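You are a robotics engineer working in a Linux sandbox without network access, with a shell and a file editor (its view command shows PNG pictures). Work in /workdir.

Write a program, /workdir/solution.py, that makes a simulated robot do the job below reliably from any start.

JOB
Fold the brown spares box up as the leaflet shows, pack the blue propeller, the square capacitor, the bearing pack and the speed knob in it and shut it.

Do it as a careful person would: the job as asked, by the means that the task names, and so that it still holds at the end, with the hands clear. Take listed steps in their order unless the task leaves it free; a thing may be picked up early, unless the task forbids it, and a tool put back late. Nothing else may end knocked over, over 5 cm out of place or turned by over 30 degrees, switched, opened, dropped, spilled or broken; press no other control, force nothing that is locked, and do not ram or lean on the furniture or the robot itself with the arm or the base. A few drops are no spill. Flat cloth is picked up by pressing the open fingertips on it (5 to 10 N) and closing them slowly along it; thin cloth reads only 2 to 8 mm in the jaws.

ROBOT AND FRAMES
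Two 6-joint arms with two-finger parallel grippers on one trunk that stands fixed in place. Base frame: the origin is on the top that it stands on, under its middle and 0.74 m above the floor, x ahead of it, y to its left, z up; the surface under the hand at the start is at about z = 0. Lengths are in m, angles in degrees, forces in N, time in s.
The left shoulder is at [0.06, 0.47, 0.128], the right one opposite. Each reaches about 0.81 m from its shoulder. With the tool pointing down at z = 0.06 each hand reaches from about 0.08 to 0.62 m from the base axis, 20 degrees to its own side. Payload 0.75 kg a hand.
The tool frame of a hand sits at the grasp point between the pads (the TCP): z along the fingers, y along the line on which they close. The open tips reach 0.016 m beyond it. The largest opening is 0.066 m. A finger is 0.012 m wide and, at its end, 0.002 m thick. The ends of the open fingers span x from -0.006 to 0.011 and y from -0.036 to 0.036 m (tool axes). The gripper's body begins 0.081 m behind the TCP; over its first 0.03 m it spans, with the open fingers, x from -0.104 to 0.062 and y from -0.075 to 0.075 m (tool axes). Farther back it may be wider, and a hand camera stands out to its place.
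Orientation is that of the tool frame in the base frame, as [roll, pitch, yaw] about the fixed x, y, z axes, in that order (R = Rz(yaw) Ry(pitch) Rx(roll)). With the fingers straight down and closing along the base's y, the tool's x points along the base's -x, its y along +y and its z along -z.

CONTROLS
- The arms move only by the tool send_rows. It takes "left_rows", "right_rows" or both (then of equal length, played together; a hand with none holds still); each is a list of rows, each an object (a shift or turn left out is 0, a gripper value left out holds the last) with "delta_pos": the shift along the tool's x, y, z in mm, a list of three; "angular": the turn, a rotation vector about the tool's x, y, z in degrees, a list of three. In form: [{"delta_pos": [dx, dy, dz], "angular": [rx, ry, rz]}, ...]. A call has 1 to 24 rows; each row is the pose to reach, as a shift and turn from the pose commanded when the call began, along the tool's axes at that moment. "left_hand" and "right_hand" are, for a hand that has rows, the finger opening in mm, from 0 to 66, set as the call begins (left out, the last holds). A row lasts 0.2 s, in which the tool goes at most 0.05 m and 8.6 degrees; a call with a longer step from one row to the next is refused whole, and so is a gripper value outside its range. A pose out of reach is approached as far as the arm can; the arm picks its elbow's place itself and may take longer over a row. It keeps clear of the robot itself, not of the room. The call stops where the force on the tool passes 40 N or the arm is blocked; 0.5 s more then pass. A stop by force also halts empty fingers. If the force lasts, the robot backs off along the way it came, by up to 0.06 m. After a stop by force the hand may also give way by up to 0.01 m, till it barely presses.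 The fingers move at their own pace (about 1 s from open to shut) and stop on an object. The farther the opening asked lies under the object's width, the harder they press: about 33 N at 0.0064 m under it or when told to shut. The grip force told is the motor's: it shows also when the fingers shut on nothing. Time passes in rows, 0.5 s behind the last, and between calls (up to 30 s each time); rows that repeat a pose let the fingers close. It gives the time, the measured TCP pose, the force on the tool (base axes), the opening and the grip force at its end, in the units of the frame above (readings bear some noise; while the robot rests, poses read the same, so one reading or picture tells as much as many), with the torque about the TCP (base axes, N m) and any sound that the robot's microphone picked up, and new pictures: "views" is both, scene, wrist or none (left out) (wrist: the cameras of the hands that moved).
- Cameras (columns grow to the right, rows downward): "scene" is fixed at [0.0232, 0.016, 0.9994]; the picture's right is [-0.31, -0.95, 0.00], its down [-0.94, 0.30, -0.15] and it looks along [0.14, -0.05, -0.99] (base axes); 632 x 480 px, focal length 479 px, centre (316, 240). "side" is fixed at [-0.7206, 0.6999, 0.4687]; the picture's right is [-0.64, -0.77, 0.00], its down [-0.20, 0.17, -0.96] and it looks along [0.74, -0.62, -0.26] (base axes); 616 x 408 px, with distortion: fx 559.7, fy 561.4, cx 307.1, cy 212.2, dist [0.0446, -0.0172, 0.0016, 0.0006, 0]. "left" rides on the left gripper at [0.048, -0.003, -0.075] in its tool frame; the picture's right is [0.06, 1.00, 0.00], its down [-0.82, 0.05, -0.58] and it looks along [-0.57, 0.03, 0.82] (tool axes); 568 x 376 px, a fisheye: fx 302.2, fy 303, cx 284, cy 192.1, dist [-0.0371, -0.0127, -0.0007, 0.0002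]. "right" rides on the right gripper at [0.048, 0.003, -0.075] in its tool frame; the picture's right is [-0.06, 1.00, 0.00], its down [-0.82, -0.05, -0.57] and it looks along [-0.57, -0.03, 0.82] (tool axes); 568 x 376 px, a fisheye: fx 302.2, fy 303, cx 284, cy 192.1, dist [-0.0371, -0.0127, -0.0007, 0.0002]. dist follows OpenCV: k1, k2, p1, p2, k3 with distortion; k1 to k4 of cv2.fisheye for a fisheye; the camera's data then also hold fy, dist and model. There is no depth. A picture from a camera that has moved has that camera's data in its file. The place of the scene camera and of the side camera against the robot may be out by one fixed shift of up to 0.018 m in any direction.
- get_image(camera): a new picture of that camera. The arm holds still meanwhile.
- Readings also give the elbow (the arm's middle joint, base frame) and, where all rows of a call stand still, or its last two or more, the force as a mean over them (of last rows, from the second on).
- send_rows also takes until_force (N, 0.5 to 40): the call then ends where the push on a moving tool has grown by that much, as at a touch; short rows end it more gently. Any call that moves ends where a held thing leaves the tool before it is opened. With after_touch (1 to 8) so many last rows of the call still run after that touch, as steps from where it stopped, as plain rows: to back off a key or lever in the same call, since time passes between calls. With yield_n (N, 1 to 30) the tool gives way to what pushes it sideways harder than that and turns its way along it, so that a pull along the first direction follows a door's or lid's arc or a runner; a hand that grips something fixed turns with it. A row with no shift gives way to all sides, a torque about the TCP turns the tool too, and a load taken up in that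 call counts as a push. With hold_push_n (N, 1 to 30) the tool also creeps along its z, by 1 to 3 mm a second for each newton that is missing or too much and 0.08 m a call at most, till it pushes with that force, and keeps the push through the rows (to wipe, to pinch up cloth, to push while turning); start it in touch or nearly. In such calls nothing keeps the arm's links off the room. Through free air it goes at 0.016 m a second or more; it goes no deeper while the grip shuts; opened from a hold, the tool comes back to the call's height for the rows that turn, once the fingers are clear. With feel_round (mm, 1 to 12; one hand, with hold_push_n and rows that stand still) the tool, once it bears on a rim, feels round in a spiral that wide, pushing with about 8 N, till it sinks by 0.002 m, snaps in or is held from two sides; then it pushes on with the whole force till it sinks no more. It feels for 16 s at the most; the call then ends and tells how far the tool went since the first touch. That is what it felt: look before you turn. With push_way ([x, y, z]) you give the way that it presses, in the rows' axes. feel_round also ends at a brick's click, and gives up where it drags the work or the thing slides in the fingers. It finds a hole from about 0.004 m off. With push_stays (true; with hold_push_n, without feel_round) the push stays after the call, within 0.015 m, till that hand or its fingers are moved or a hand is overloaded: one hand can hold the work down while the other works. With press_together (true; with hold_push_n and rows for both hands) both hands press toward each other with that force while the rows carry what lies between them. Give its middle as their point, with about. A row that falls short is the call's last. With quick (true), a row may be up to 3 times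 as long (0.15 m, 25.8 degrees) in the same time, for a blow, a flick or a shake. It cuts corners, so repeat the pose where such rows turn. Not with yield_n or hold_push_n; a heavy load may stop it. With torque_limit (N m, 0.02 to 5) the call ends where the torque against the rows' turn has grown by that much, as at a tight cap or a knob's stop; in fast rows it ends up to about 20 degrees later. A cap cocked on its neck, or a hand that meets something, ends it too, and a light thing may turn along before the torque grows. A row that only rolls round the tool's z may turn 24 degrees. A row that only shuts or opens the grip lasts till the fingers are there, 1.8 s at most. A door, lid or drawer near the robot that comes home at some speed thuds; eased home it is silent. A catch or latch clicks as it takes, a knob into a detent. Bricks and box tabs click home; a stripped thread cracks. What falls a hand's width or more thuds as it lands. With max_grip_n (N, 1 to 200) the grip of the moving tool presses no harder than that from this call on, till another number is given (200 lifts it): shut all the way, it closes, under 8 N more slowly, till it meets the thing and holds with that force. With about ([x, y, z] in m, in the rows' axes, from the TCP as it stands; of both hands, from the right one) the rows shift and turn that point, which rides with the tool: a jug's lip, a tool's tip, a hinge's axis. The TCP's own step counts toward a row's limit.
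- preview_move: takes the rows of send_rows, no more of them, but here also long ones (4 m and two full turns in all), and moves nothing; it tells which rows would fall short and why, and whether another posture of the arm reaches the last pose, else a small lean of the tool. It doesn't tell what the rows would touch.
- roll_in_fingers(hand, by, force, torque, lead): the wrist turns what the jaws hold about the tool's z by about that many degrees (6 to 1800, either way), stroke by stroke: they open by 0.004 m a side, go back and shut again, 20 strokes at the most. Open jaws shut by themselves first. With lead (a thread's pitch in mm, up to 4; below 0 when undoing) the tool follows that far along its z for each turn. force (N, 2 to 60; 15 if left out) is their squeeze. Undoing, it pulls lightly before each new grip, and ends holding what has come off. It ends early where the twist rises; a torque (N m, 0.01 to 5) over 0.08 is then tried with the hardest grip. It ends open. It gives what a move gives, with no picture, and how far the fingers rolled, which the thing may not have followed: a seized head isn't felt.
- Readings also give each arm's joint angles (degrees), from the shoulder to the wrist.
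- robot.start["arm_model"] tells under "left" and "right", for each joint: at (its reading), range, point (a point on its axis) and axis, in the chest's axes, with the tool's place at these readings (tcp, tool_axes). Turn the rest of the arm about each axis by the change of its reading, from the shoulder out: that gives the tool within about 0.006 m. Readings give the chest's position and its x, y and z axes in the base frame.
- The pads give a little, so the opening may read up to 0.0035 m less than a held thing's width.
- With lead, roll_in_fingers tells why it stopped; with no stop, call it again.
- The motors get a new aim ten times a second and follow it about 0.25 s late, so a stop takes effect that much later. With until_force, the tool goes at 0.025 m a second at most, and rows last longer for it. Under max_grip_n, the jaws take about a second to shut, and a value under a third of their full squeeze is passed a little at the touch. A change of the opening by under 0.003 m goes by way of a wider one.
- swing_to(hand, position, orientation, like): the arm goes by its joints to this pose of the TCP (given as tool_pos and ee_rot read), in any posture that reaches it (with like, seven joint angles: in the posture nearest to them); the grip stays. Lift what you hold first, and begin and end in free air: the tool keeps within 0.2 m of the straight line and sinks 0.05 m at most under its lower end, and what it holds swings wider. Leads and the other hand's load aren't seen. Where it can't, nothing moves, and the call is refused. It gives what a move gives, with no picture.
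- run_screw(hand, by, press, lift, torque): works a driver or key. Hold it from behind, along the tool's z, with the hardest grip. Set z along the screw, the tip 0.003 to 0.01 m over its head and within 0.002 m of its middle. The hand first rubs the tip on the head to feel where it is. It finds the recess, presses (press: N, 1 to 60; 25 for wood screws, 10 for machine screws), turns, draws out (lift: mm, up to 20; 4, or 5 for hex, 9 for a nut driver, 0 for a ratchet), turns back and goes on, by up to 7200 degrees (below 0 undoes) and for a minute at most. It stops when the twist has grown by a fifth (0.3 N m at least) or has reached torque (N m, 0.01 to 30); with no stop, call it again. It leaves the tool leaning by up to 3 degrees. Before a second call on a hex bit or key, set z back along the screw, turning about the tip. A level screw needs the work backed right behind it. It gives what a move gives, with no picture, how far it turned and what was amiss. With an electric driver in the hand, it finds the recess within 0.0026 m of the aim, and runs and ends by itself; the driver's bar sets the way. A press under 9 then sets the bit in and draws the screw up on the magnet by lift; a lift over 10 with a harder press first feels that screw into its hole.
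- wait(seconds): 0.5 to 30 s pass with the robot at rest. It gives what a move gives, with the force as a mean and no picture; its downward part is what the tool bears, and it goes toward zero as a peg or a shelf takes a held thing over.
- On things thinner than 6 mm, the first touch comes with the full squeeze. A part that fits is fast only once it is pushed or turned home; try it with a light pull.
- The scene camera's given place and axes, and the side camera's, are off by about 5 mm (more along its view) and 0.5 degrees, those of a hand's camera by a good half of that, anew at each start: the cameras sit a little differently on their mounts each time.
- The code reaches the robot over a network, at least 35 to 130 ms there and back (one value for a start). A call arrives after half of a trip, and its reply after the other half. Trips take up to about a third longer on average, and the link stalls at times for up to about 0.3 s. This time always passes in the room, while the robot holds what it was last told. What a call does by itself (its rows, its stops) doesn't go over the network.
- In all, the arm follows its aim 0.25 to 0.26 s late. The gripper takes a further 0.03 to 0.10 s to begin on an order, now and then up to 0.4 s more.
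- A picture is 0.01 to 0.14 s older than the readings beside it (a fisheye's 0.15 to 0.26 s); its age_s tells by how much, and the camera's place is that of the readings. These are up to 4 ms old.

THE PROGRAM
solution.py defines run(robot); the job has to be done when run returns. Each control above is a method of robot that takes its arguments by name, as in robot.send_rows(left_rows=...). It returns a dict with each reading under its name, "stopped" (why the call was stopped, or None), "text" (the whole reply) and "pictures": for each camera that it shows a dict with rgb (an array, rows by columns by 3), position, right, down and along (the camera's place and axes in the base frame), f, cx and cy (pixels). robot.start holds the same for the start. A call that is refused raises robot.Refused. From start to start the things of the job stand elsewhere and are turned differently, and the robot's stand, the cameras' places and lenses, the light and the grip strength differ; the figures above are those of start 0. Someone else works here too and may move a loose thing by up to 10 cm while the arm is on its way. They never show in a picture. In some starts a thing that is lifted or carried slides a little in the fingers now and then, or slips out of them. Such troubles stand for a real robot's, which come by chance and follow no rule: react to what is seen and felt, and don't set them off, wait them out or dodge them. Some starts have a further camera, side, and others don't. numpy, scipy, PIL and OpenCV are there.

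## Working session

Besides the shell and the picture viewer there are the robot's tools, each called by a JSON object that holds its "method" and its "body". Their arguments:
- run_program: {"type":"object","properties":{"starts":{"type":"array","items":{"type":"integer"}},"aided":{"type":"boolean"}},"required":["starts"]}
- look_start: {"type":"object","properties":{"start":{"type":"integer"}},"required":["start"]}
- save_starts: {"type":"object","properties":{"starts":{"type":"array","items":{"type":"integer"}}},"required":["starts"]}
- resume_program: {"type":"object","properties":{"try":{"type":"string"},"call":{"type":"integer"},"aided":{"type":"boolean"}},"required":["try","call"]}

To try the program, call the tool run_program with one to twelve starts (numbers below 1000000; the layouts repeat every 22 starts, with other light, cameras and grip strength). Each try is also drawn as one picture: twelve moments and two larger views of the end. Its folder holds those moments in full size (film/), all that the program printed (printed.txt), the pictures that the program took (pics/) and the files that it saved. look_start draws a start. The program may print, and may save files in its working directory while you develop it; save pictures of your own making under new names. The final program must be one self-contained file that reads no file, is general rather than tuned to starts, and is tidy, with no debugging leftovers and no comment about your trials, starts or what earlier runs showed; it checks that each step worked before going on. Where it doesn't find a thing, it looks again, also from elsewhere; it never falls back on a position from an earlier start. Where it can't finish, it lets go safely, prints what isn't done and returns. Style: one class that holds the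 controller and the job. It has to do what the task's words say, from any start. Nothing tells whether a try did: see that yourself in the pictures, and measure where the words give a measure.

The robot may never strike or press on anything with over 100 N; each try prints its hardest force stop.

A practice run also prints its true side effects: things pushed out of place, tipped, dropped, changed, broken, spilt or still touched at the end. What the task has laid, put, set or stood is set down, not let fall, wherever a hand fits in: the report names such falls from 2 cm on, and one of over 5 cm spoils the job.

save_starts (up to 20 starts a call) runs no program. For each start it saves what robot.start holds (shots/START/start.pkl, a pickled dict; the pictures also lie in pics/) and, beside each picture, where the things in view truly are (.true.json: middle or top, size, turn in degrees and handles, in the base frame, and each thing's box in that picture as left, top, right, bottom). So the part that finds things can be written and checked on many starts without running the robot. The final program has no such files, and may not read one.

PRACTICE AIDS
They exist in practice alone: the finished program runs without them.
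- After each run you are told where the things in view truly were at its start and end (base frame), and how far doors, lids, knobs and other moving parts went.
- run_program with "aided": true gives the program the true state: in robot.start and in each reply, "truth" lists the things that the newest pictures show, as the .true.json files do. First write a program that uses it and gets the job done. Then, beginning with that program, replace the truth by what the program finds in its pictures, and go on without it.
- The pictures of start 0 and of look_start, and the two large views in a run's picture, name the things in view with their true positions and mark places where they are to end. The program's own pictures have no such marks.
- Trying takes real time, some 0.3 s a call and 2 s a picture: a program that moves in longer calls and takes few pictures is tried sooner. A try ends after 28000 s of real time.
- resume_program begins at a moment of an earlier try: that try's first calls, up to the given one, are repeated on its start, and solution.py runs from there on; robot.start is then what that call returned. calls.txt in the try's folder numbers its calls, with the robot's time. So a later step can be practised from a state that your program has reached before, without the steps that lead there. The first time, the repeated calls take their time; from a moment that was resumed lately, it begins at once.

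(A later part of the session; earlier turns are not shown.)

{"method": "resume_program", "body": {"try": "125_start195", "call": 287, "aided": true}}

```text
start 195: the program ran to its end; ended at 687 s after 214 calls; force stops 0; side effects: spares box is still touched; picture: runs/132_start195/film.png
truly, at the start (base frame, m): brown spares box middle [0.171, -0.1, 0.002], turned 157.0 degrees; blue propeller middle [0.342, 0.261, 0.01], turned 103.0 degrees; brown spares box inside top [0.171, -0.101, 0.003], turned 157.0 degrees; square capacitor middle [0.369, 0.151, 0.009], turned -81.0 degrees; bearing pack middle [0.066, 0.211, 0.009], turned -20.0 degrees; speed knob middle [0.152, 0.255, 0.009], turned 121.0 degrees; leaflet middle [0.461, -0.124, 0.133], turned -97.0 degrees; brown spares box left front ear middle [0.315, -0.047, 0.002], turned to -0.0 degrees (shut 90.0, open 0.0); brown spares box left side middle [0.273, -0.144, 0.002], turned to 0.0 degrees (shut 90.0, open 0.0); brown spares box wall top middle [0.224, 0.02, 0.002], turned to -0.0 degrees (shut 90.0, open 0.0); brown spares box inner wall middle [0.234, 0.045, 0.002], turned to 0.0 degrees (shut 90.0, open 0.0); brown spares box front wall middle [0.213, -0.005, 0.002], turned to -0.0 degrees (shut 90.0, open 0.0); brown spares box left back ear middle [0.232, -0.238, 0.002], turned to 0.0 degrees (shut 90.0, open 0.0); brown spares box right front ear middle [0.112, 0.041, 0.002], turned to -0.0 degrees (shut 90.0, open 0.0); marker pen middle [0.53, 0.4, 0.009], turned -78.0 degrees; brown spares box back wall middle [0.13, -0.194, 0.002], turned to -0.0 degrees (shut 90.0, open 0.0)
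truly, at the end (base frame, m): brown spares box middle [0.188, 0.034, 0.001], turned 177.0 degrees; blue propeller middle [0.344, 0.298, 0.01], turned 114.0 degrees; brown spares box inside top [0.188, 0.033, 0.003], turned 177.0 degrees; square capacitor middle [0.266, 0.301, 0.009], turned -83.0 degrees; bearing pack middle [0.177, 0.314, 0.009], turned -20.0 degrees; speed knob middle [0.065, 0.272, 0.009], turned 122.0 degrees; brown spares box back wall middle [0.184, -0.069, 0.001], turned to 0.2 degrees (shut 90.0, open 0.0); brown spares box left back ear middle [0.274, -0.072, 0.025], turned to -0.4 degrees (shut 90.0, open 0.0); brown spares box right back ear middle [0.094, -0.064, 0.025], turned to -0.5 degrees (shut 90.0, open 0.0); brown spares box left side middle [0.278, 0.03, 0.025], turned to 82.2 degrees (shut 90.0, open 0.0); brown spares box right side middle [0.099, 0.038, 0.025], turned to 82.3 degrees (shut 90.0, open 0.0); brown spares box lid middle [0.179, -0.167, 0.002], turned to -0.2 degrees (shut 90.0, open 0.0); brown spares box left front ear middle [0.253, 0.105, 0.029], turned to 94.4 degrees (shut 90.0, open 0.0); brown spares box left lid wing middle [0.28, -0.174, 0.002], turned to 0.1 degrees (shut 90.0, open 0.0); brown spares box right front ear middle [0.131, 0.11, 0.029], turned to 94.9 degrees (shut 90.0, open 0.0); brown spares box inner wall middle [0.195, 0.192, 0.002], turned to 0.2 degrees (shut 90.0, open 0.0)
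truly, parts that move: brown spares box left front ear turns from 90 (shut) to 0 (open) degrees: -0 at the start, -9.3 to 158.7 on the way, 94.4 at the end; brown spares box left side turns from 90 (shut) to 0 (open) degrees: 0 at the start, 0 to 139 on the way, 82.2 at the end; brown spares box wall top turns from 90 (shut) to 0 (open) degrees: -0 at the start, -0.2 to -0 on the way, -0.2 at the end; brown spares box inner wall turns from 90 (shut) to 0 (open) degrees: 0 at the start, 0 to 0.2 on the way, 0.2 at the end; brown spares box front wall turns from 90 (shut) to 0 (open) degrees: -0 at the start, -0 to 0.6 on the way, 0 at the end; brown spares box left back ear turns from 90 (shut) to 0 (open) degrees: 0 at the start, -9.2 to 0.2 on the way, -0.4 at the end; brown spares box right front ear turns from 90 (shut) to 0 (open) degrees: -0 at the start, -8.9 to 159.3 on the way, 94.9 at the end; brown spares box back wall turns from 90 (shut) to 0 (open) degrees: -0 at the start, -0 to 0.3 on the way, 0.2 at the end
```

```bash
cd /workdir && cp dev/main_v9.py solution.py; cat runs/132*/out.txt | cut -c1-170
```

```text
292 survey [97 97] side1~0 err [0.7 2.6 0.9] 
302 survey [93 97] err [0.4 2.6 0.9] 
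304 bench z 0.4
312 paused tip [ 107.7 -131.2    6.9] d [-1.   1.3 -0.6] w 37.7 F16 err [1.3 2.4 0.8] fS=17
317 paused tip [ 106.6 -130.9    9.9] d [-1.6  1.6  0.8] w 37.7 F16 err [1.8 1.8 0.8] fS=22
322 paused tip [ 105.5 -130.2   11.6] d [-2.2  2.3  1.1] w 37.7 F14 err [2.1 1.6 0.7] fS=26
327 paused tip [ 104.4 -129.6   13.8] d [-2.4  2.9  1.5] w 37.4 F16 err [2.5 1.4 0.6] fS=30
332 paused tip [ 102.6 -129.3   16.4] d [-3.   3.2  2. ] w 37.4 F16 err [2.8 1.3 0.4] fFE=3 fS=37
337 paused tip [ 100.6 -129.    18.6] d [-3.3  3.5  1.9] w 37.4 F16 err [3.  1.  0.4] fS=43
346 survey [97 95] side1~23 err [0.9 2.4 0.8] fS=22
359 paused tip [ 35.  -44.5  26.1] d [3.2 0.5 2.2] w 53.0 F8 err [1.2 2.2 0.9] fFE=-9 fS=139 fBE=-9
366 survey [97 94] side1~83 err [0.7 2.2 0.9] fS=82 fBE=-0
371 survey [96 94] side-1~0 err [0.7 2.2 0.9] 
382 survey [92 93] err [0.2 2.2 0.8] 
384 bench z 0.2
392 paused tip [-108.3 -129.9    9.3] d [0.5 2.6 2. ] w 36.4 F16 err [-0.6  0.8  1.3] nS=18
397 paused tip [-106.7 -128.9   11.1] d [1.6 3.6 2.2] w 36.4 F17 err [-1.3 -0.2  1.4] nFE=3 nS=22
402 paused tip [-105.6 -128.    12.9] d [2.2 4.5 2.5] w 36.4 F17 err [-2.1 -0.6  1.6] nS=26
407 paused tip [-103.7 -127.5   15.4] d [3.2 5.  3.2] w 36.4 F16 err [-2.2 -1.1  1.6] nS=30
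412 paused tip [-101.7 -127.2   17.4] d [3.9 5.3 3.1] w 36.1 F15 err [-2.8 -1.3  1.7] nS=36
413 LOW True [  19.5 -107.9   32.9] ['fold_side:1077', 'pinch_side:1063']
417 paused tip [ -98.8 -127.    20.2] d [5.2 5.5 3.7] w 36.1 F15 err [-2.9 -1.4  1.7] nFE=7 nS=43
426 survey [96 96] side-1~21 err [0.5 2.5 0.8] nS=22
439 paused tip [-35.7 -42.2  25.8] d [-3.9  2.8  1.8] w 53.3 F10 err [-0.8  2.4  0.7] nFE=-9 nS=139 nBE=-9
446 survey [96 97] side-1~82 err [0.8 2.6 0.9] nS=82 nBE=-1
== 3 fold the sides up @446 t=594 real=184
451 survey [96 97] err [0.7 2.6 0.9] 
460 card? the ear w 2.1
464 paused tip [ 71.8 -37.7  32.9] d [-0.7 -2.3 -0.1] w 2.1 F6 err [1.3 1.8 1.1] fFE=159 fS=88
465 card? the ear w 2.1
473 survey [96 98] ear1-1~92 err [0.5 2.5 0.9] fFE=94 fS=82
478 survey [96 98] err [0.5 2.5 0.8] 
488 card? the ear w 2.1
492 paused tip [-73.1 -37.3  32.5] d [-0.6 -1.9 -0.5] w 2.1 F8 err [0.1 1.  0.6] nFE=159 nS=89
493 card? the ear w 2.1
501 survey [97 97] ear-1-1~92 err [0.5 2.6 0.8] nFE=95 nS=82
== 4 fold the front ears in @501 t=687 real=256
```

```bash
cd /workdir && cp dev/main.py dev/main_v10.py && cp dev/main.py solution.py && python3 -m py_compile solution.py && awk 'length>125' solution.py | wc -l
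```

```text
3
```

{"method": "run_program", "body": {"starts": [202,203,204,205,206,207,208,209,210,211,212,213]}}

```text
start 202: the program ran to its end; ended at 1581 s after 1038 calls; force stops 0; side effects: none; picture: runs/133_start202/film.png
truly, at the start (base frame, m): brown spares box middle [0.256, 0.128, 0.002], turned 38.0 degrees; blue propeller middle [0.111, -0.234, 0.01], turned 8.0 degrees; brown spares box inside top [0.255, 0.129, 0.003], turned 38.0 degrees; square capacitor middle [0.247, -0.099, 0.009], turned -112.0 degrees; bearing pack middle [0.084, -0.088, 0.009], turned 168.0 degrees; speed knob middle [0.332, -0.132, 0.009], turned -15.0 degrees; brown spares box right front ear middle [0.408, 0.114, 0.002], turned to -0.0 degrees (shut 90.0, open 0.0); brown spares box right side middle [0.343, 0.197, 0.002], turned to 0.0 degrees (shut 90.0, open 0.0); brown spares box front wall middle [0.32, 0.047, 0.002], turned to -0.0 degrees (shut 90.0, open 0.0); brown spares box wall top middle [0.337, 0.025, 0.002], turned to -0.0 degrees (shut 90.0, open 0.0); brown spares box inner wall middle [0.354, 0.004, 0.002], turned to 0.0 degrees (shut 90.0, open 0.0); brown spares box right back ear middle [0.279, 0.277, 0.002], turned to 0.0 degrees (shut 90.0, open 0.0); brown spares box back wall middle [0.192, 0.209, 0.002], turned to -0.0 degrees (shut 90.0, open 0.0); brown spares box left front ear middle [0.235, -0.023, 0.002], turned to -0.0 degrees (shut 90.0, open 0.0); brown spares box left side middle [0.169, 0.059, 0.002], turned to 0.0 degrees (shut 90.0, open 0.0); brown spares box left back ear middle [0.106, 0.14, 0.002], turned to 0.0 degrees (shut 90.0, open 0.0)
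truly, at the end (base frame, m): brown spares box middle [0.185, -0.03, 0.002], turned 1.0 degrees; blue propeller middle [0.155, -0.029, 0.013], turned -5.0 degrees; brown spares box inside top [0.185, -0.028, 0.003], turned 1.0 degrees; square capacitor middle [0.238, -0.053, 0.012], turned -178.0 degrees; bearing pack middle [0.231, -0.003, 0.012], turned 2.0 degrees; speed knob middle [0.185, -0.073, 0.012], turned -13.0 degrees; brown spares box wall top middle [0.187, -0.106, 0.05], turned to 90.7 degrees (shut 90.0, open 0.0); brown spares box right front ear middle [0.244, -0.105, 0.026], turned to 89.6 degrees (shut 90.0, open 0.0); brown spares box front wall middle [0.187, -0.109, 0.026], turned to 89.4 degrees (shut 90.0, open 0.0); brown spares box inner wall middle [0.187, -0.102, 0.026], turned to 88.4 degrees (shut 90.0, open 0.0); brown spares box lid flap middle [0.186, -0.098, 0.025], turned to 85.2 degrees (shut 90.0, open 0.0); brown spares box left front ear middle [0.129, -0.107, 0.026], turned to 89.6 degrees (shut 90.0, open 0.0); brown spares box right back ear middle [0.243, 0.047, 0.026], turned to 90.0 degrees (shut 90.0, open 0.0); brown spares box back wall middle [0.183, 0.05, 0.026], turned to 87.6 degrees (shut 90.0, open 0.0)
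truly, parts that move: brown spares box right front ear turns from 90 (shut) to 0 (open) degrees: -0 at the start, -10.6 to 158.6 on the way, 89.6 at the end; brown spares box right side turns from 90 (shut) to 0 (open) degrees: 0 at the start, 0 to 139.6 on the way, 89.7 at the end; brown spares box front wall turns from 90 (shut) to 0 (open) degrees: -0 at the start, -0.1 to 90.8 on the way, 89.4 at the end; brown spares box wall top turns from 90 (shut) to 0 (open) degrees: -0 at the start, -0.3 to 98.8 on the way, 90.7 at the end; brown spares box inner wall turns from 90 (shut) to 0 (open) degrees: 0 at the start, 0 to 108.6 on the way, 88.4 at the end; brown spares box right back ear turns from 90 (shut) to 0 (open) degrees: 0 at the start, -10.6 to 156.8 on the way, 90 at the end; brown spares box back wall turns from 90 (shut) to 0 (open) degrees: -0 at the start, -0.4 to 90.6 on the way, 87.6 at the end; brown spares box left front ear turns from 90 (shut) to 0 (open) degrees: -0 at the start, -9.4 to 158.8 on the way, 89.6 at the end

start 203: the program ran to its end; ended at 1484 s after 985 calls; force stops 0; side effects: none; picture: runs/133_start203/film.png
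truly, at the start (base frame, m): brown spares box middle [0.185, -0.074, 0.002], turned -148.0 degrees; blue propeller middle [0.326, 0.125, 0.01], turned 69.0 degrees; brown spares box inside top [0.186, -0.076, 0.003], turned -148.0 degrees; square capacitor middle [0.152, 0.194, 0.009], turned -120.0 degrees; bearing pack middle [0.28, 0.234, 0.009], turned 135.0 degrees; speed knob middle [0.289, 0.325, 0.009], turned 11.0 degrees; brown spares box left side middle [0.279, -0.016, 0.002], turned to 0.0 degrees (shut 90.0, open 0.0); brown spares box left back ear middle [0.333, -0.104, 0.002], turned to 0.0 degrees (shut 90.0, open 0.0); leaflet middle [0.528, -0.148, 0.133], turned -90.0 degrees; brown spares box left front ear middle [0.224, 0.073, 0.002], turned to -0.0 degrees (shut 90.0, open 0.0); brown spares box left lid wing middle [0.378, -0.196, 0.002], turned to 0.0 degrees (shut 90.0, open 0.0); brown spares box back wall middle [0.239, -0.162, 0.002], turned to -0.0 degrees (shut 90.0, open 0.0); brown spares box front wall middle [0.131, 0.014, 0.002], turned to -0.0 degrees (shut 90.0, open 0.0); brown spares box lid middle [0.29, -0.246, 0.002], turned to 0.0 degrees (shut 90.0, open 0.0); brown spares box wall top middle [0.117, 0.037, 0.002], turned to -0.0 degrees (shut 90.0, open 0.0); brown spares box inner wall middle [0.103, 0.06, 0.002], turned to 0.0 degrees (shut 90.0, open 0.0)
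truly, at the end (base frame, m): brown spares box middle [0.186, 0.031, 0.002], turned 179.0 degrees; blue propeller middle [0.15, 0.027, 0.013], turned -120.0 degrees; brown spares box inside top [0.186, 0.029, 0.003], turned 179.0 degrees; square capacitor middle [0.242, 0.055, 0.012], turned 0.0 degrees; bearing pack middle [0.239, 0.004, 0.012], turned 179.0 degrees; speed knob middle [0.188, 0.076, 0.012], turned 11.0 degrees; marker pen middle [0.53, 0.4, 0.009], turned -78.0 degrees; brown spares box wall top middle [0.187, 0.107, 0.05], turned to 90.5 degrees (shut 90.0, open 0.0); brown spares box left front ear middle [0.244, 0.106, 0.026], turned to 89.6 degrees (shut 90.0, open 0.0); brown spares box front wall middle [0.187, 0.11, 0.026], turned to 89.4 degrees (shut 90.0, open 0.0); brown spares box inner wall middle [0.187, 0.103, 0.026], turned to 88.7 degrees (shut 90.0, open 0.0); brown spares box lid flap middle [0.187, 0.099, 0.024], turned to 85.1 degrees (shut 90.0, open 0.0); leaflet middle [0.528, -0.148, 0.133], turned -90.0 degrees; desk calendar middle [0.61, 0.26, 0.065], turned -98.0 degrees; brown spares box left back ear middle [0.245, -0.044, 0.026], turned to 91.8 degrees (shut 90.0, open 0.0); brown spares box back wall middle [0.186, -0.049, 0.026], turned to 87.8 degrees (shut 90.0, open 0.0)
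truly, parts that move: brown spares box left side turns from 90 (shut) to 0 (open) degrees: 0 at the start, 0 to 139.5 on the way, 89.7 at the end; brown spares box left back ear turns from 90 (shut) to 0 (open) degrees: 0 at the start, -10.3 to 157.9 on the way, 91.8 at the end; brown spares box left front ear turns from 90 (shut) to 0 (open) degrees: -0 at the start, -10.3 to 158.8 on the way, 89.6 at the end; brown spares box left lid wing turns from 90 (shut) to 0 (open) degrees: 0 at the start, -1.3 to 152.3 on the way, 90.2 at the end; brown spares box back wall turns from 90 (shut) to 0 (open) degrees: -0 at the start, -0.7 to 90.7 on the way, 87.8 at the end; brown spares box front wall turns from 90 (shut) to 0 (open) degrees: -0 at the start, -0.1 to 90.7 on the way, 89.4 at the end; brown spares box lid turns from 90 (shut) to 0 (open) degrees: 0 at the start, -3.6 to 94.6 on the way, 94.6 at the end; brown spares box wall top turns from 90 (shut) to 0 (open) degrees: -0 at the start, -0.2 to 98.9 on the way, 90.5 at the end

start 204: the program ran to its end; ended at 1531 s after 985 calls; force stops 0; side effects: none; picture: runs/133_start204/film.png
truly, at the start (base frame, m): brown spares box middle [0.12, -0.143, 0.002], turned 178.0 degrees; blue propeller middle [0.268, 0.164, 0.01], turned 17.0 degrees; brown spares box inside top [0.12, -0.144, 0.003], turned 178.0 degrees; square capacitor middle [0.14, 0.197, 0.009], turned 102.0 degrees; bearing pack middle [0.087, 0.248, 0.009], turned 87.0 degrees; speed knob middle [0.025, 0.279, 0.009], turned -96.0 degrees; marker pen middle [0.48, 0.4, 0.009], turned -78.0 degrees; brown spares box left lid wing middle [0.212, -0.351, 0.002], turned to 0.0 degrees (shut 90.0, open 0.0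); desk calendar middle [0.56, 0.26, 0.065], turned -98.0 degrees; leaflet middle [0.428, -0.161, 0.133], turned -104.0 degrees; brown spares box left back ear middle [0.226, -0.25, 0.002], turned to 0.0 degrees (shut 90.0, open 0.0); brown spares box lid flap middle [0.108, -0.437, 0.002], turned to 0.0 degrees (shut 90.0, open 0.0); brown spares box lid middle [0.112, -0.344, 0.002], turned to 0.0 degrees (shut 90.0, open 0.0); brown spares box back wall middle [0.116, -0.246, 0.002], turned to -0.0 degrees (shut 90.0, open 0.0); brown spares box left side middle [0.231, -0.147, 0.002], turned to 0.0 degrees (shut 90.0, open 0.0)
truly, at the end (base frame, m): brown spares box middle [0.181, 0.032, 0.002], turned 179.0 degrees; blue propeller middle [0.149, 0.033, 0.013], turned 113.0 degrees; brown spares box inside top [0.181, 0.03, 0.003], turned 179.0 degrees; square capacitor middle [0.235, 0.053, 0.012], turned 179.0 degrees; bearing pack middle [0.229, 0.004, 0.012], turned 179.0 degrees; speed knob middle [0.185, 0.076, 0.012], turned -99.0 degrees; marker pen middle [0.48, 0.4, 0.009], turned -78.0 degrees; leaflet middle [0.428, -0.161, 0.133], turned -104.0 degrees; brown spares box wall top middle [0.183, 0.108, 0.05], turned to 90.0 degrees (shut 90.0, open 0.0); brown spares box left front ear middle [0.24, 0.106, 0.026], turned to 89.6 degrees (shut 90.0, open 0.0); desk calendar middle [0.56, 0.26, 0.065], turned -98.0 degrees; brown spares box front wall middle [0.183, 0.111, 0.026], turned to 89.4 degrees (shut 90.0, open 0.0); brown spares box inner wall middle [0.182, 0.104, 0.026], turned to 89.2 degrees (shut 90.0, open 0.0); brown spares box lid flap middle [0.182, 0.099, 0.023], turned to 85.0 degrees (shut 90.0, open 0.0); brown spares box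 left back ear middle [0.239, -0.045, 0.026], turned to 91.8 degrees (shut 90.0, open 0.0); brown spares box back wall middle [0.179, -0.048, 0.026], turned to 87.8 degrees (shut 90.0, open 0.0)
truly, parts that move: brown spares box left lid wing turns from 90 (shut) to 0 (open) degrees: 0 at the start, 0 to 153.2 on the way, 90.8 at the end; brown spares box left back ear turns from 90 (shut) to 0 (open) degrees: 0 at the start, -10.4 to 157.7 on the way, 91.8 at the end; brown spares box lid flap turns from 90 (shut) to 0 (open) degrees: 0 at the start, -16.9 to 130.2 on the way, 85 at the end; brown spares box lid turns from 90 (shut) to 0 (open) degrees: 0 at the start, -2.5 to 94.7 on the way, 94.7 at the end; brown spares box back wall turns from 90 (shut) to 0 (open) degrees: -0 at the start, -0.3 to 90.7 on the way, 87.8 at the end; brown spares box left side turns from 90 (shut) to 0 (open) degrees: 0 at the start, 0 to 139.6 on the way, 89.8 at the end; brown spares box right lid wing turns from 90 (shut) to 0 (open) degrees: 0 at the start, 0 to 152.8 on the way, 90.7 at the end; brown spares box inner wall turns from 90 (shut) to 0 (open) degrees: 0 at the start, 0 to 110.2 on the way, 89.2 at the end

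start 205: the program ran to its end; ended at 1549 s after 1017 calls; force stops 0; side effects: none; picture: runs/133_start205/film.png
truly, at the start (base frame, m): brown spares box middle [0.056, -0.184, 0.002], turned -174.0 degrees; blue propeller middle [0.238, 0.221, 0.01], turned -103.0 degrees; brown spares box inside top [0.056, -0.185, 0.003], turned -174.0 degrees; square capacitor middle [0.035, 0.174, 0.009], turned -134.0 degrees; bearing pack middle [0.184, 0.355, 0.009], turned -24.0 degrees; speed knob middle [0.127, 0.255, 0.009], turned 18.0 degrees; leaflet middle [0.442, -0.115, 0.133], turned -97.0 degrees; brown spares box left front ear middle [0.155, -0.068, 0.002], turned to -0.0 degrees (shut 90.0, open 0.0); brown spares box left side middle [0.166, -0.173, 0.002], turned to 0.0 degrees (shut 90.0, open 0.0); brown spares box inner wall middle [0.04, -0.027, 0.002], turned to 0.0 degrees (shut 90.0, open 0.0); brown spares box wall top middle [0.043, -0.054, 0.002], turned to -0.0 degrees (shut 90.0, open 0.0); brown spares box front wall middle [0.045, -0.081, 0.002], turned to -0.0 degrees (shut 90.0, open 0.0); marker pen middle [0.48, 0.35, 0.009], turned -78.0 degrees; brown spares box left back ear middle [0.176, -0.275, 0.002], turned to 0.0 degrees (shut 90.0, open 0.0); desk calendar middle [0.56, 0.21, 0.065], turned -98.0 degrees; brown spares box right front ear middle [-0.065, -0.09, 0.002], turned to -0.0 degrees (shut 90.0, open 0.0)
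truly, at the end (base frame, m): brown spares box middle [0.187, 0.031, 0.002], turned 179.0 degrees; blue propeller middle [0.159, 0.026, 0.013], turned -3.0 degrees; brown spares box inside top [0.187, 0.029, 0.003], turned 179.0 degrees; square capacitor middle [0.243, 0.053, 0.012], turned -1.0 degrees; bearing pack middle [0.238, 0.003, 0.012], turned -1.0 degrees; speed knob middle [0.19, 0.075, 0.012], turned 13.0 degrees; marker pen middle [0.48, 0.35, 0.009], turned -78.0 degrees; brown spares box wall top middle [0.189, 0.107, 0.05], turned to 90.8 degrees (shut 90.0, open 0.0); leaflet middle [0.442, -0.115, 0.133], turned -97.0 degrees; brown spares box left front ear middle [0.247, 0.106, 0.026], turned to 89.6 degrees (shut 90.0, open 0.0); brown spares box front wall middle [0.189, 0.11, 0.026], turned to 89.4 degrees (shut 90.0, open 0.0); brown spares box inner wall middle [0.189, 0.103, 0.026], turned to 88.3 degrees (shut 90.0, open 0.0); brown spares box lid flap middle [0.189, 0.099, 0.024], turned to 84.8 degrees (shut 90.0, open 0.0); desk calendar middle [0.56, 0.21, 0.065], turned -98.0 degrees; brown spares box right front ear middle [0.132, 0.108, 0.026], turned to 89.6 degrees (shut 90.0, open 0.0); brown spares box left back ear middle [0.245, -0.046, 0.026], turned to 89.6 degrees (shut 90.0, open 0.0)
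truly, parts that move: brown spares box left front ear turns from 90 (shut) to 0 (open) degrees: -0 at the start, -11.3 to 159 on the way, 89.6 at the end; brown spares box left side turns from 90 (shut) to 0 (open) degrees: 0 at the start, 0 to 139.9 on the way, 89.7 at the end; brown spares box inner wall turns from 90 (shut) to 0 (open) degrees: 0 at the start, 0 to 110.8 on the way, 88.3 at the end; brown spares box wall top turns from 90 (shut) to 0 (open) degrees: -0 at the start, -0.2 to 98.5 on the way, 90.8 at the end; brown spares box front wall turns from 90 (shut) to 0 (open) degrees: -0 at the start, -0.1 to 90.6 on the way, 89.4 at the end; brown spares box left back ear turns from 90 (shut) to 0 (open) degrees: 0 at the start, -11.2 to 157.6 on the way, 89.6 at the end; brown spares box right front ear turns from 90 (shut) to 0 (open) degrees: -0 at the start, -11.6 to 158.7 on the way, 89.6 at the end; brown spares box left lid wing turns from 90 (shut) to 0 (open) degrees: 0 at the start, -0.3 to 154.6 on the way, 91.5 at the end

start 206: the program ran to its end; ended at 1628 s after 1065 calls; force stops 0; side effects: none; picture: runs/133_start206/film.png
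truly, at the start (base frame, m): brown spares box middle [0.18, -0.118, 0.002], turned -169.0 degrees; blue propeller middle [0.303, 0.148, 0.01], turned 37.0 degrees; brown spares box inside top [0.18, -0.12, 0.003], turned -169.0 degrees; square capacitor middle [0.093, 0.178, 0.009], turned -97.0 degrees; bearing pack middle [0.056, 0.101, 0.009], turned 147.0 degrees; speed knob middle [0.261, 0.256, 0.009], turned 126.0 degrees; leaflet middle [0.468, -0.167, 0.133], turned -90.0 degrees; brown spares box left side middle [0.288, -0.096, 0.002], turned to 0.0 degrees (shut 90.0, open 0.0); brown spares box left front ear middle [0.268, 0.006, 0.002], turned to -0.0 degrees (shut 90.0, open 0.0); brown spares box left back ear middle [0.308, -0.197, 0.002], turned to 0.0 degrees (shut 90.0, open 0.0); brown spares box front wall middle [0.159, -0.017, 0.002], turned to -0.0 degrees (shut 90.0, open 0.0); brown spares box wall top middle [0.154, 0.01, 0.002], turned to -0.0 degrees (shut 90.0, open 0.0); brown spares box inner wall middle [0.149, 0.036, 0.002], turned to 0.0 degrees (shut 90.0, open 0.0); brown spares box back wall middle [0.2, -0.219, 0.002], turned to -0.0 degrees (shut 90.0, open 0.0); brown spares box left lid wing middle [0.318, -0.299, 0.002], turned to 0.0 degrees (shut 90.0, open 0.0); desk calendar middle [0.56, 0.21, 0.065], turned -98.0 degrees
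truly, at the end (base frame, m): brown spares box middle [0.183, 0.029, 0.002], turned 179.0 degrees; blue propeller middle [0.15, 0.031, 0.013], turned 113.0 degrees; brown spares box inside top [0.183, 0.028, 0.003], turned 179.0 degrees; square capacitor middle [0.237, 0.052, 0.012], turned 0.0 degrees; bearing pack middle [0.233, 0.002, 0.012], turned 179.0 degrees; speed knob middle [0.185, 0.073, 0.012], turned 125.0 degrees; marker pen middle [0.48, 0.35, 0.009], turned -78.0 degrees; leaflet middle [0.468, -0.167, 0.133], turned -90.0 degrees; brown spares box wall top middle [0.184, 0.105, 0.05], turned to 91.1 degrees (shut 90.0, open 0.0); brown spares box left front ear middle [0.241, 0.104, 0.026], turned to 89.6 degrees (shut 90.0, open 0.0); brown spares box front wall middle [0.184, 0.109, 0.026], turned to 89.4 degrees (shut 90.0, open 0.0); brown spares box inner wall middle [0.184, 0.102, 0.026], turned to 88.0 degrees (shut 90.0, open 0.0); brown spares box lid flap middle [0.184, 0.097, 0.023], turned to 85.2 degrees (shut 90.0, open 0.0); brown spares box right front ear middle [0.127, 0.106, 0.026], turned to 89.6 degrees (shut 90.0, open 0.0); desk calendar middle [0.56, 0.21, 0.065], turned -98.0 degrees; brown spares box left back ear middle [0.241, -0.046, 0.026], turned to 92.6 degrees (shut 90.0, open 0.0)
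truly, parts that move: brown spares box left side turns from 90 (shut) to 0 (open) degrees: 0 at the start, 0 to 140.3 on the way, 89.8 at the end; brown spares box left front ear turns from 90 (shut) to 0 (open) degrees: -0 at the start, -11.9 to 159.4 on the way, 89.6 at the end; brown spares box left back ear turns from 90 (shut) to 0 (open) degrees: 0 at the start, -11.9 to 156.1 on the way, 92.6 at the end; brown spares box front wall turns from 90 (shut) to 0 (open) degrees: -0 at the start, -0.1 to 90.7 on the way, 89.4 at the end; brown spares box wall top turns from 90 (shut) to 0 (open) degrees: -0 at the start, -0.3 to 98.9 on the way, 91.1 at the end; brown spares box inner wall turns from 90 (shut) to 0 (open) degrees: 0 at the start, 0 to 110.7 on the way, 88 at the end; brown spares box back wall turns from 90 (shut) to 0 (open) degrees: -0 at the start, -0.7 to 90.7 on the way, 88 at the end; brown spares box left lid wing turns from 90 (shut) to 0 (open) degrees: 0 at the start, -1.6 to 151.4 on the way, 89.8 at the end
Trying again, because the blue propeller has slipped out.
Trying again, because the blue propeller is not between the fingers.

start 207: the program ran to its end; ended at 1523 s after 1017 calls; force stops 0; side effects: none; picture: runs/133_start207/film.png
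truly, at the start (base frame, m): brown spares box middle [0.142, -0.135, 0.002], turned 179.0 degrees; blue propeller middle [0.116, 0.246, 0.01], turned 3.0 degrees; brown spares box inside top [0.142, -0.137, 0.003], turned 179.0 degrees; square capacitor middle [0.107, 0.122, 0.009], turned -106.0 degrees; bearing pack middle [0.224, 0.154, 0.009], turned 52.0 degrees; speed knob middle [0.244, 0.09, 0.009], turned 10.0 degrees; leaflet middle [0.503, -0.143, 0.133], turned -77.0 degrees; brown spares box left front ear middle [0.255, -0.032, 0.002], turned to -0.0 degrees (shut 90.0, open 0.0); brown spares box left side middle [0.253, -0.137, 0.002], turned to 0.0 degrees (shut 90.0, open 0.0); brown spares box front wall middle [0.144, -0.032, 0.002], turned to -0.0 degrees (shut 90.0, open 0.0); brown spares box wall top middle [0.145, -0.005, 0.002], turned to -0.0 degrees (shut 90.0, open 0.0); brown spares box inner wall middle [0.145, 0.022, 0.002], turned to 0.0 degrees (shut 90.0, open 0.0); brown spares box left back ear middle [0.251, -0.24, 0.002], turned to 0.0 degrees (shut 90.0, open 0.0); desk calendar middle [0.61, 0.26, 0.065], turned -98.0 degrees; marker pen middle [0.53, 0.4, 0.009], turned -78.0 degrees; brown spares box back wall middle [0.14, -0.238, 0.002], turned to -0.0 degrees (shut 90.0, open 0.0)
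truly, at the end (base frame, m): brown spares box middle [0.183, 0.029, 0.002], turned 178.0 degrees; blue propeller middle [0.152, 0.028, 0.013], turned 110.0 degrees; brown spares box inside top [0.183, 0.027, 0.003], turned 178.0 degrees; square capacitor middle [0.238, 0.048, 0.012], turned -2.0 degrees; bearing pack middle [0.232, -0.001, 0.012], turned 177.0 degrees; speed knob middle [0.188, 0.073, 0.012], turned 8.0 degrees; marker pen middle [0.53, 0.4, 0.009], turned -78.0 degrees; brown spares box wall top middle [0.187, 0.105, 0.05], turned to 90.8 degrees (shut 90.0, open 0.0); brown spares box left front ear middle [0.244, 0.102, 0.026], turned to 89.6 degrees (shut 90.0, open 0.0); brown spares box front wall middle [0.187, 0.108, 0.026], turned to 89.4 degrees (shut 90.0, open 0.0); leaflet middle [0.503, -0.143, 0.133], turned -77.0 degrees; brown spares box inner wall middle [0.186, 0.101, 0.026], turned to 88.4 degrees (shut 90.0, open 0.0); brown spares box lid flap middle [0.186, 0.096, 0.024], turned to 85.0 degrees (shut 90.0, open 0.0); desk calendar middle [0.61, 0.26, 0.065], turned -98.0 degrees; brown spares box left back ear middle [0.24, -0.049, 0.026], turned to 91.4 degrees (shut 90.0, open 0.0); brown spares box back wall middle [0.18, -0.051, 0.026], turned to 87.7 degrees (shut 90.0, open 0.0)
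truly, parts that move: brown spares box left front ear turns from 90 (shut) to 0 (open) degrees: -0 at the start, -10.5 to 159.1 on the way, 89.6 at the end; brown spares box left side turns from 90 (shut) to 0 (open) degrees: 0 at the start, 0 to 139.6 on the way, 89.7 at the end; brown spares box front wall turns from 90 (shut) to 0 (open) degrees: -0 at the start, -0.1 to 90.6 on the way, 89.4 at the end; brown spares box wall top turns from 90 (shut) to 0 (open) degrees: -0 at the start, -0.2 to 98.3 on the way, 90.8 at the end; brown spares box inner wall turns from 90 (shut) to 0 (open) degrees: 0 at the start, 0 to 110.3 on the way, 88.4 at the end; brown spares box left back ear turns from 90 (shut) to 0 (open) degrees: 0 at the start, -10.4 to 158.3 on the way, 91.4 at the end; brown spares box back wall turns from 90 (shut) to 0 (open) degrees: -0 at the start, -0.6 to 90.7 on the way, 87.7 at the end; brown spares box left lid wing turns from 90 (shut) to 0 (open) degrees: 0 at the start, -0.4 to 153.8 on the way, 91.2 at the end

start 208: the program ran to its end; ended at 1465 s after 985 calls; force stops 0; side effects: none; picture: runs/133_start208/film.png
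truly, at the start (base frame, m): brown spares box middle [0.054, -0.152, 0.002], turned 172.0 degrees; blue propeller middle [0.315, 0.139, 0.01], turned 71.0 degrees; brown spares box inside top [0.053, -0.153, 0.003], turned 172.0 degrees; square capacitor middle [0.034, 0.203, 0.009], turned -103.0 degrees; bearing pack middle [0.193, 0.32, 0.009], turned 143.0 degrees; speed knob middle [0.099, 0.129, 0.009], turned 131.0 degrees; leaflet middle [0.506, -0.251, 0.133], turned -73.0 degrees; brown spares box left lid wing middle [0.126, -0.368, 0.002], turned to 0.0 degrees (shut 90.0, open 0.0); brown spares box left back ear middle [0.149, -0.268, 0.002], turned to 0.0 degrees (shut 90.0, open 0.0); marker pen middle [0.53, 0.35, 0.009], turned -78.0 degrees; brown spares box left side middle [0.163, -0.166, 0.002], turned to 0.0 degrees (shut 90.0, open 0.0); brown spares box lid middle [0.027, -0.351, 0.002], turned to -0.0 degrees (shut 90.0, open 0.0)
truly, at the end (base frame, m): brown spares box middle [0.18, 0.032, 0.002], turned 178.0 degrees; blue propeller middle [0.147, 0.031, 0.013], turned 115.0 degrees; brown spares box inside top [0.179, 0.031, 0.003], turned 178.0 degrees; square capacitor middle [0.234, 0.054, 0.012], turned -1.0 degrees; bearing pack middle [0.228, 0.005, 0.012], turned 176.0 degrees; speed knob middle [0.183, 0.077, 0.012], turned 79.0 degrees; leaflet middle [0.506, -0.251, 0.133], turned -73.0 degrees; marker pen middle [0.53, 0.35, 0.009], turned -78.0 degrees; brown spares box wall top middle [0.183, 0.108, 0.05], turned to 90.8 degrees (shut 90.0, open 0.0); brown spares box left front ear middle [0.24, 0.106, 0.026], turned to 89.6 degrees (shut 90.0, open 0.0); brown spares box front wall middle [0.183, 0.112, 0.026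], turned to 89.4 degrees (shut 90.0, open 0.0); brown spares box inner wall middle [0.182, 0.105, 0.026], turned to 88.4 degrees (shut 90.0, open 0.0); brown spares box lid flap middle [0.182, 0.1, 0.023], turned to 85.0 degrees (shut 90.0, open 0.0); brown spares box right front ear middle [0.125, 0.111, 0.026], turned to 89.6 degrees (shut 90.0, open 0.0); brown spares box left back ear middle [0.236, -0.045, 0.026], turned to 91.8 degrees (shut 90.0, open 0.0); brown spares box back wall middle [0.176, -0.048, 0.026], turned to 87.8 degrees (shut 90.0, open 0.0)
truly, parts that move: brown spares box left lid wing turns from 90 (shut) to 0 (open) degrees: 0 at the start, -0.5 to 152.6 on the way, 90.5 at the end; brown spares box left back ear turns from 90 (shut) to 0 (open) degrees: 0 at the start, -10.1 to 157.6 on the way, 91.8 at the end; brown spares box left side turns from 90 (shut) to 0 (open) degrees: 0 at the start, 0 to 139.4 on the way, 89.7 at the end; brown spares box lid turns from 90 (shut) to 0 (open) degrees: -0 at the start, -4.8 to 94.7 on the way, 94.7 at the end; brown spares box back wall turns from 90 (shut) to 0 (open) degrees: -0 at the start, -0.6 to 90.7 on the way, 87.8 at the end; brown spares box right lid wing turns from 90 (shut) to 0 (open) degrees: 0 at the start, 0 to 153.8 on the way, 91.2 at the end; brown spares box left front ear turns from 90 (shut) to 0 (open) degrees: -0 at the start, -10.1 to 158.7 on the way, 89.6 at the end; brown spares box inner wall turns from 90 (shut) to 0 (open) degrees: 0 at the start, 0 to 109.4 on the way, 88.4 at the end
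Trying again, because the speed knob is not between the fingers.

start 209: the program ran to its end; ended at 1477 s after 984 calls; force stops 0; side effects: none; picture: runs/133_start209/film.png
truly, at the start (base frame, m): brown spares box middle [0.189, 0.066, 0.002], turned -38.0 degrees; blue propeller middle [0.007, -0.21, 0.01], turned 46.0 degrees; brown spares box inside top [0.19, 0.068, 0.003], turned -38.0 degrees; square capacitor middle [0.274, -0.307, 0.009], turned 167.0 degrees; bearing pack middle [0.151, -0.254, 0.009], turned -52.0 degrees; speed knob middle [0.28, -0.168, 0.009], turned 155.0 degrees; brown spares box lid flap middle [0.369, 0.3, 0.002], turned to 0.0 degrees (shut 90.0, open 0.0); brown spares box left lid wing middle [0.235, 0.289, 0.002], turned to 0.0 degrees (shut 90.0, open 0.0); brown spares box lid middle [0.312, 0.226, 0.002], turned to 0.0 degrees (shut 90.0, open 0.0); brown spares box right lid wing middle [0.394, 0.167, 0.002], turned to 0.0 degrees (shut 90.0, open 0.0); brown spares box left back ear middle [0.165, 0.215, 0.002], turned to 0.0 degrees (shut 90.0, open 0.0); brown spares box back wall middle [0.252, 0.148, 0.002], turned to -0.0 degrees (shut 90.0, open 0.0); brown spares box right back ear middle [0.34, 0.08, 0.002], turned to 0.0 degrees (shut 90.0, open 0.0)
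truly, at the end (base frame, m): brown spares box middle [0.187, -0.029, 0.002], turned 1.0 degrees; blue propeller middle [0.156, -0.027, 0.013], turned -5.0 degrees; brown spares box inside top [0.187, -0.027, 0.003], turned 1.0 degrees; square capacitor middle [0.239, -0.049, 0.012], turned -1.0 degrees; bearing pack middle [0.235, 0.0, 0.012], turned -176.0 degrees; speed knob middle [0.189, -0.073, 0.012], turned 157.0 degrees; brown spares box wall top middle [0.188, -0.105, 0.049], turned to 91.4 degrees (shut 90.0, open 0.0); brown spares box right front ear middle [0.246, -0.103, 0.026], turned to 89.6 degrees (shut 90.0, open 0.0); brown spares box front wall middle [0.188, -0.108, 0.026], turned to 89.4 degrees (shut 90.0, open 0.0); brown spares box inner wall middle [0.188, -0.101, 0.026], turned to 87.7 degrees (shut 90.0, open 0.0); brown spares box lid flap middle [0.188, -0.096, 0.024], turned to 84.8 degrees (shut 90.0, open 0.0); brown spares box left front ear middle [0.131, -0.106, 0.026], turned to 89.6 degrees (shut 90.0, open 0.0); brown spares box right back ear middle [0.245, 0.048, 0.026], turned to 89.9 degrees (shut 90.0, open 0.0); brown spares box back wall middle [0.185, 0.052, 0.026], turned to 87.6 degrees (shut 90.0, open 0.0)
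truly, parts that move: brown spares box lid flap turns from 90 (shut) to 0 (open) degrees: 0 at the start, -17.3 to 128.8 on the way, 84.8 at the end; brown spares box left lid wing turns from 90 (shut) to 0 (open) degrees: 0 at the start, 0 to 154.5 on the way, 91.6 at the end; brown spares box lid turns from 90 (shut) to 0 (open) degrees: 0 at the start, -1.7 to 94.9 on the way, 94.9 at the end; brown spares box right lid wing turns from 90 (shut) to 0 (open) degrees: 0 at the start, -0.5 to 153.9 on the way, 91.1 at the end; brown spares box left back ear turns from 90 (shut) to 0 (open) degrees: 0 at the start, -8.9 to 158.7 on the way, 89.4 at the end; brown spares box back wall turns from 90 (shut) to 0 (open) degrees: -0 at the start, -0.5 to 90.7 on the way, 87.6 at the end; brown spares box right back ear turns from 90 (shut) to 0 (open) degrees: 0 at the start, -9.9 to 156.9 on the way, 89.9 at the end; brown spares box left side turns from 90 (shut) to 0 (open) degrees: 0 at the start, 0 to 138.8 on the way, 89.8 at the end

start 210: the program ran to its end; ended at 1503 s after 1015 calls; force stops 0; side effects: none; picture: runs/133_start210/film.png
truly, at the start (base frame, m): brown spares box middle [0.237, 0.033, 0.002], turned -20.0 degrees; blue propeller middle [0.298, -0.312, 0.01], turned -142.0 degrees; brown spares box inside top [0.237, 0.034, 0.003], turned -20.0 degrees; square capacitor middle [0.099, -0.192, 0.009], turned -141.0 degrees; bearing pack middle [0.175, -0.362, 0.009], turned -109.0 degrees; speed knob middle [0.016, -0.231, 0.009], turned 165.0 degrees; brown spares box lid flap middle [0.337, 0.31, 0.002], turned to 0.0 degrees (shut 90.0, open 0.0); brown spares box lid middle [0.305, 0.222, 0.002], turned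 to 0.0 degrees (shut 90.0, open 0.0); brown spares box left lid wing middle [0.212, 0.259, 0.002], turned to 0.0 degrees (shut 90.0, open 0.0); brown spares box right lid wing middle [0.401, 0.191, 0.002], turned to 0.0 degrees (shut 90.0, open 0.0); brown spares box back wall middle [0.272, 0.13, 0.002], turned to -0.0 degrees (shut 90.0, open 0.0); brown spares box left back ear middle [0.168, 0.167, 0.002], turned to 0.0 degrees (shut 90.0, open 0.0); brown spares box right back ear middle [0.375, 0.092, 0.002], turned to 0.0 degrees (shut 90.0, open 0.0)
truly, at the end (base frame, m): brown spares box middle [0.183, -0.038, 0.002], turned 1.0 degrees; blue propeller middle [0.152, -0.031, 0.013], turned 115.0 degrees; brown spares box inside top [0.183, -0.036, 0.003], turned 1.0 degrees; square capacitor middle [0.238, -0.06, 0.012], turned -179.0 degrees; bearing pack middle [0.234, -0.012, 0.012], turned -178.0 degrees; speed knob middle [0.188, -0.085, 0.012], turned 167.0 degrees; brown spares box wall top middle [0.185, -0.114, 0.05], turned to 90.2 degrees (shut 90.0, open 0.0); brown spares box right front ear middle [0.242, -0.113, 0.026], turned to 89.6 degrees (shut 90.0, open 0.0); brown spares box front wall middle [0.185, -0.117, 0.026], turned to 89.4 degrees (shut 90.0, open 0.0); brown spares box inner wall middle [0.185, -0.11, 0.026], turned to 88.9 degrees (shut 90.0, open 0.0); brown spares box lid flap middle [0.185, -0.106, 0.024], turned to 85.3 degrees (shut 90.0, open 0.0); brown spares box left front ear middle [0.128, -0.115, 0.026], turned to 89.6 degrees (shut 90.0, open 0.0); brown spares box right back ear middle [0.241, 0.038, 0.026], turned to 91.5 degrees (shut 90.0, open 0.0); brown spares box back wall middle [0.181, 0.042, 0.026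], turned to 87.7 degrees (shut 90.0, open 0.0)
truly, parts that move: brown spares box lid flap turns from 90 (shut) to 0 (open) degrees: 0 at the start, -17.3 to 132.9 on the way, 85.3 at the end; brown spares box lid turns from 90 (shut) to 0 (open) degrees: 0 at the start, -2.6 to 94.7 on the way, 94.4 at the end; brown spares box left lid wing turns from 90 (shut) to 0 (open) degrees: 0 at the start, 0 to 154.8 on the way, 91.8 at the end; brown spares box right lid wing turns from 90 (shut) to 0 (open) degrees: 0 at the start, -0.4 to 153.8 on the way, 91.1 at the end; brown spares box back wall turns from 90 (shut) to 0 (open) degrees: -0 at the start, -0.6 to 90.7 on the way, 87.7 at the end; brown spares box left back ear turns from 90 (shut) to 0 (open) degrees: 0 at the start, -12.6 to 157.5 on the way, 91.6 at the end; brown spares box right back ear turns from 90 (shut) to 0 (open) degrees: 0 at the start, -9.8 to 156.2 on the way, 91.5 at the end; brown spares box left side turns from 90 (shut) to 0 (open) degrees: 0 at the start, 0 to 140.6 on the way, 89.8 at the end
Trying again, because the bearing pack is not between the fingers.

start 211: the program ran to its end; ended at 1484 s after 999 calls; force stops 0; side effects: none; picture: runs/133_start211/film.png
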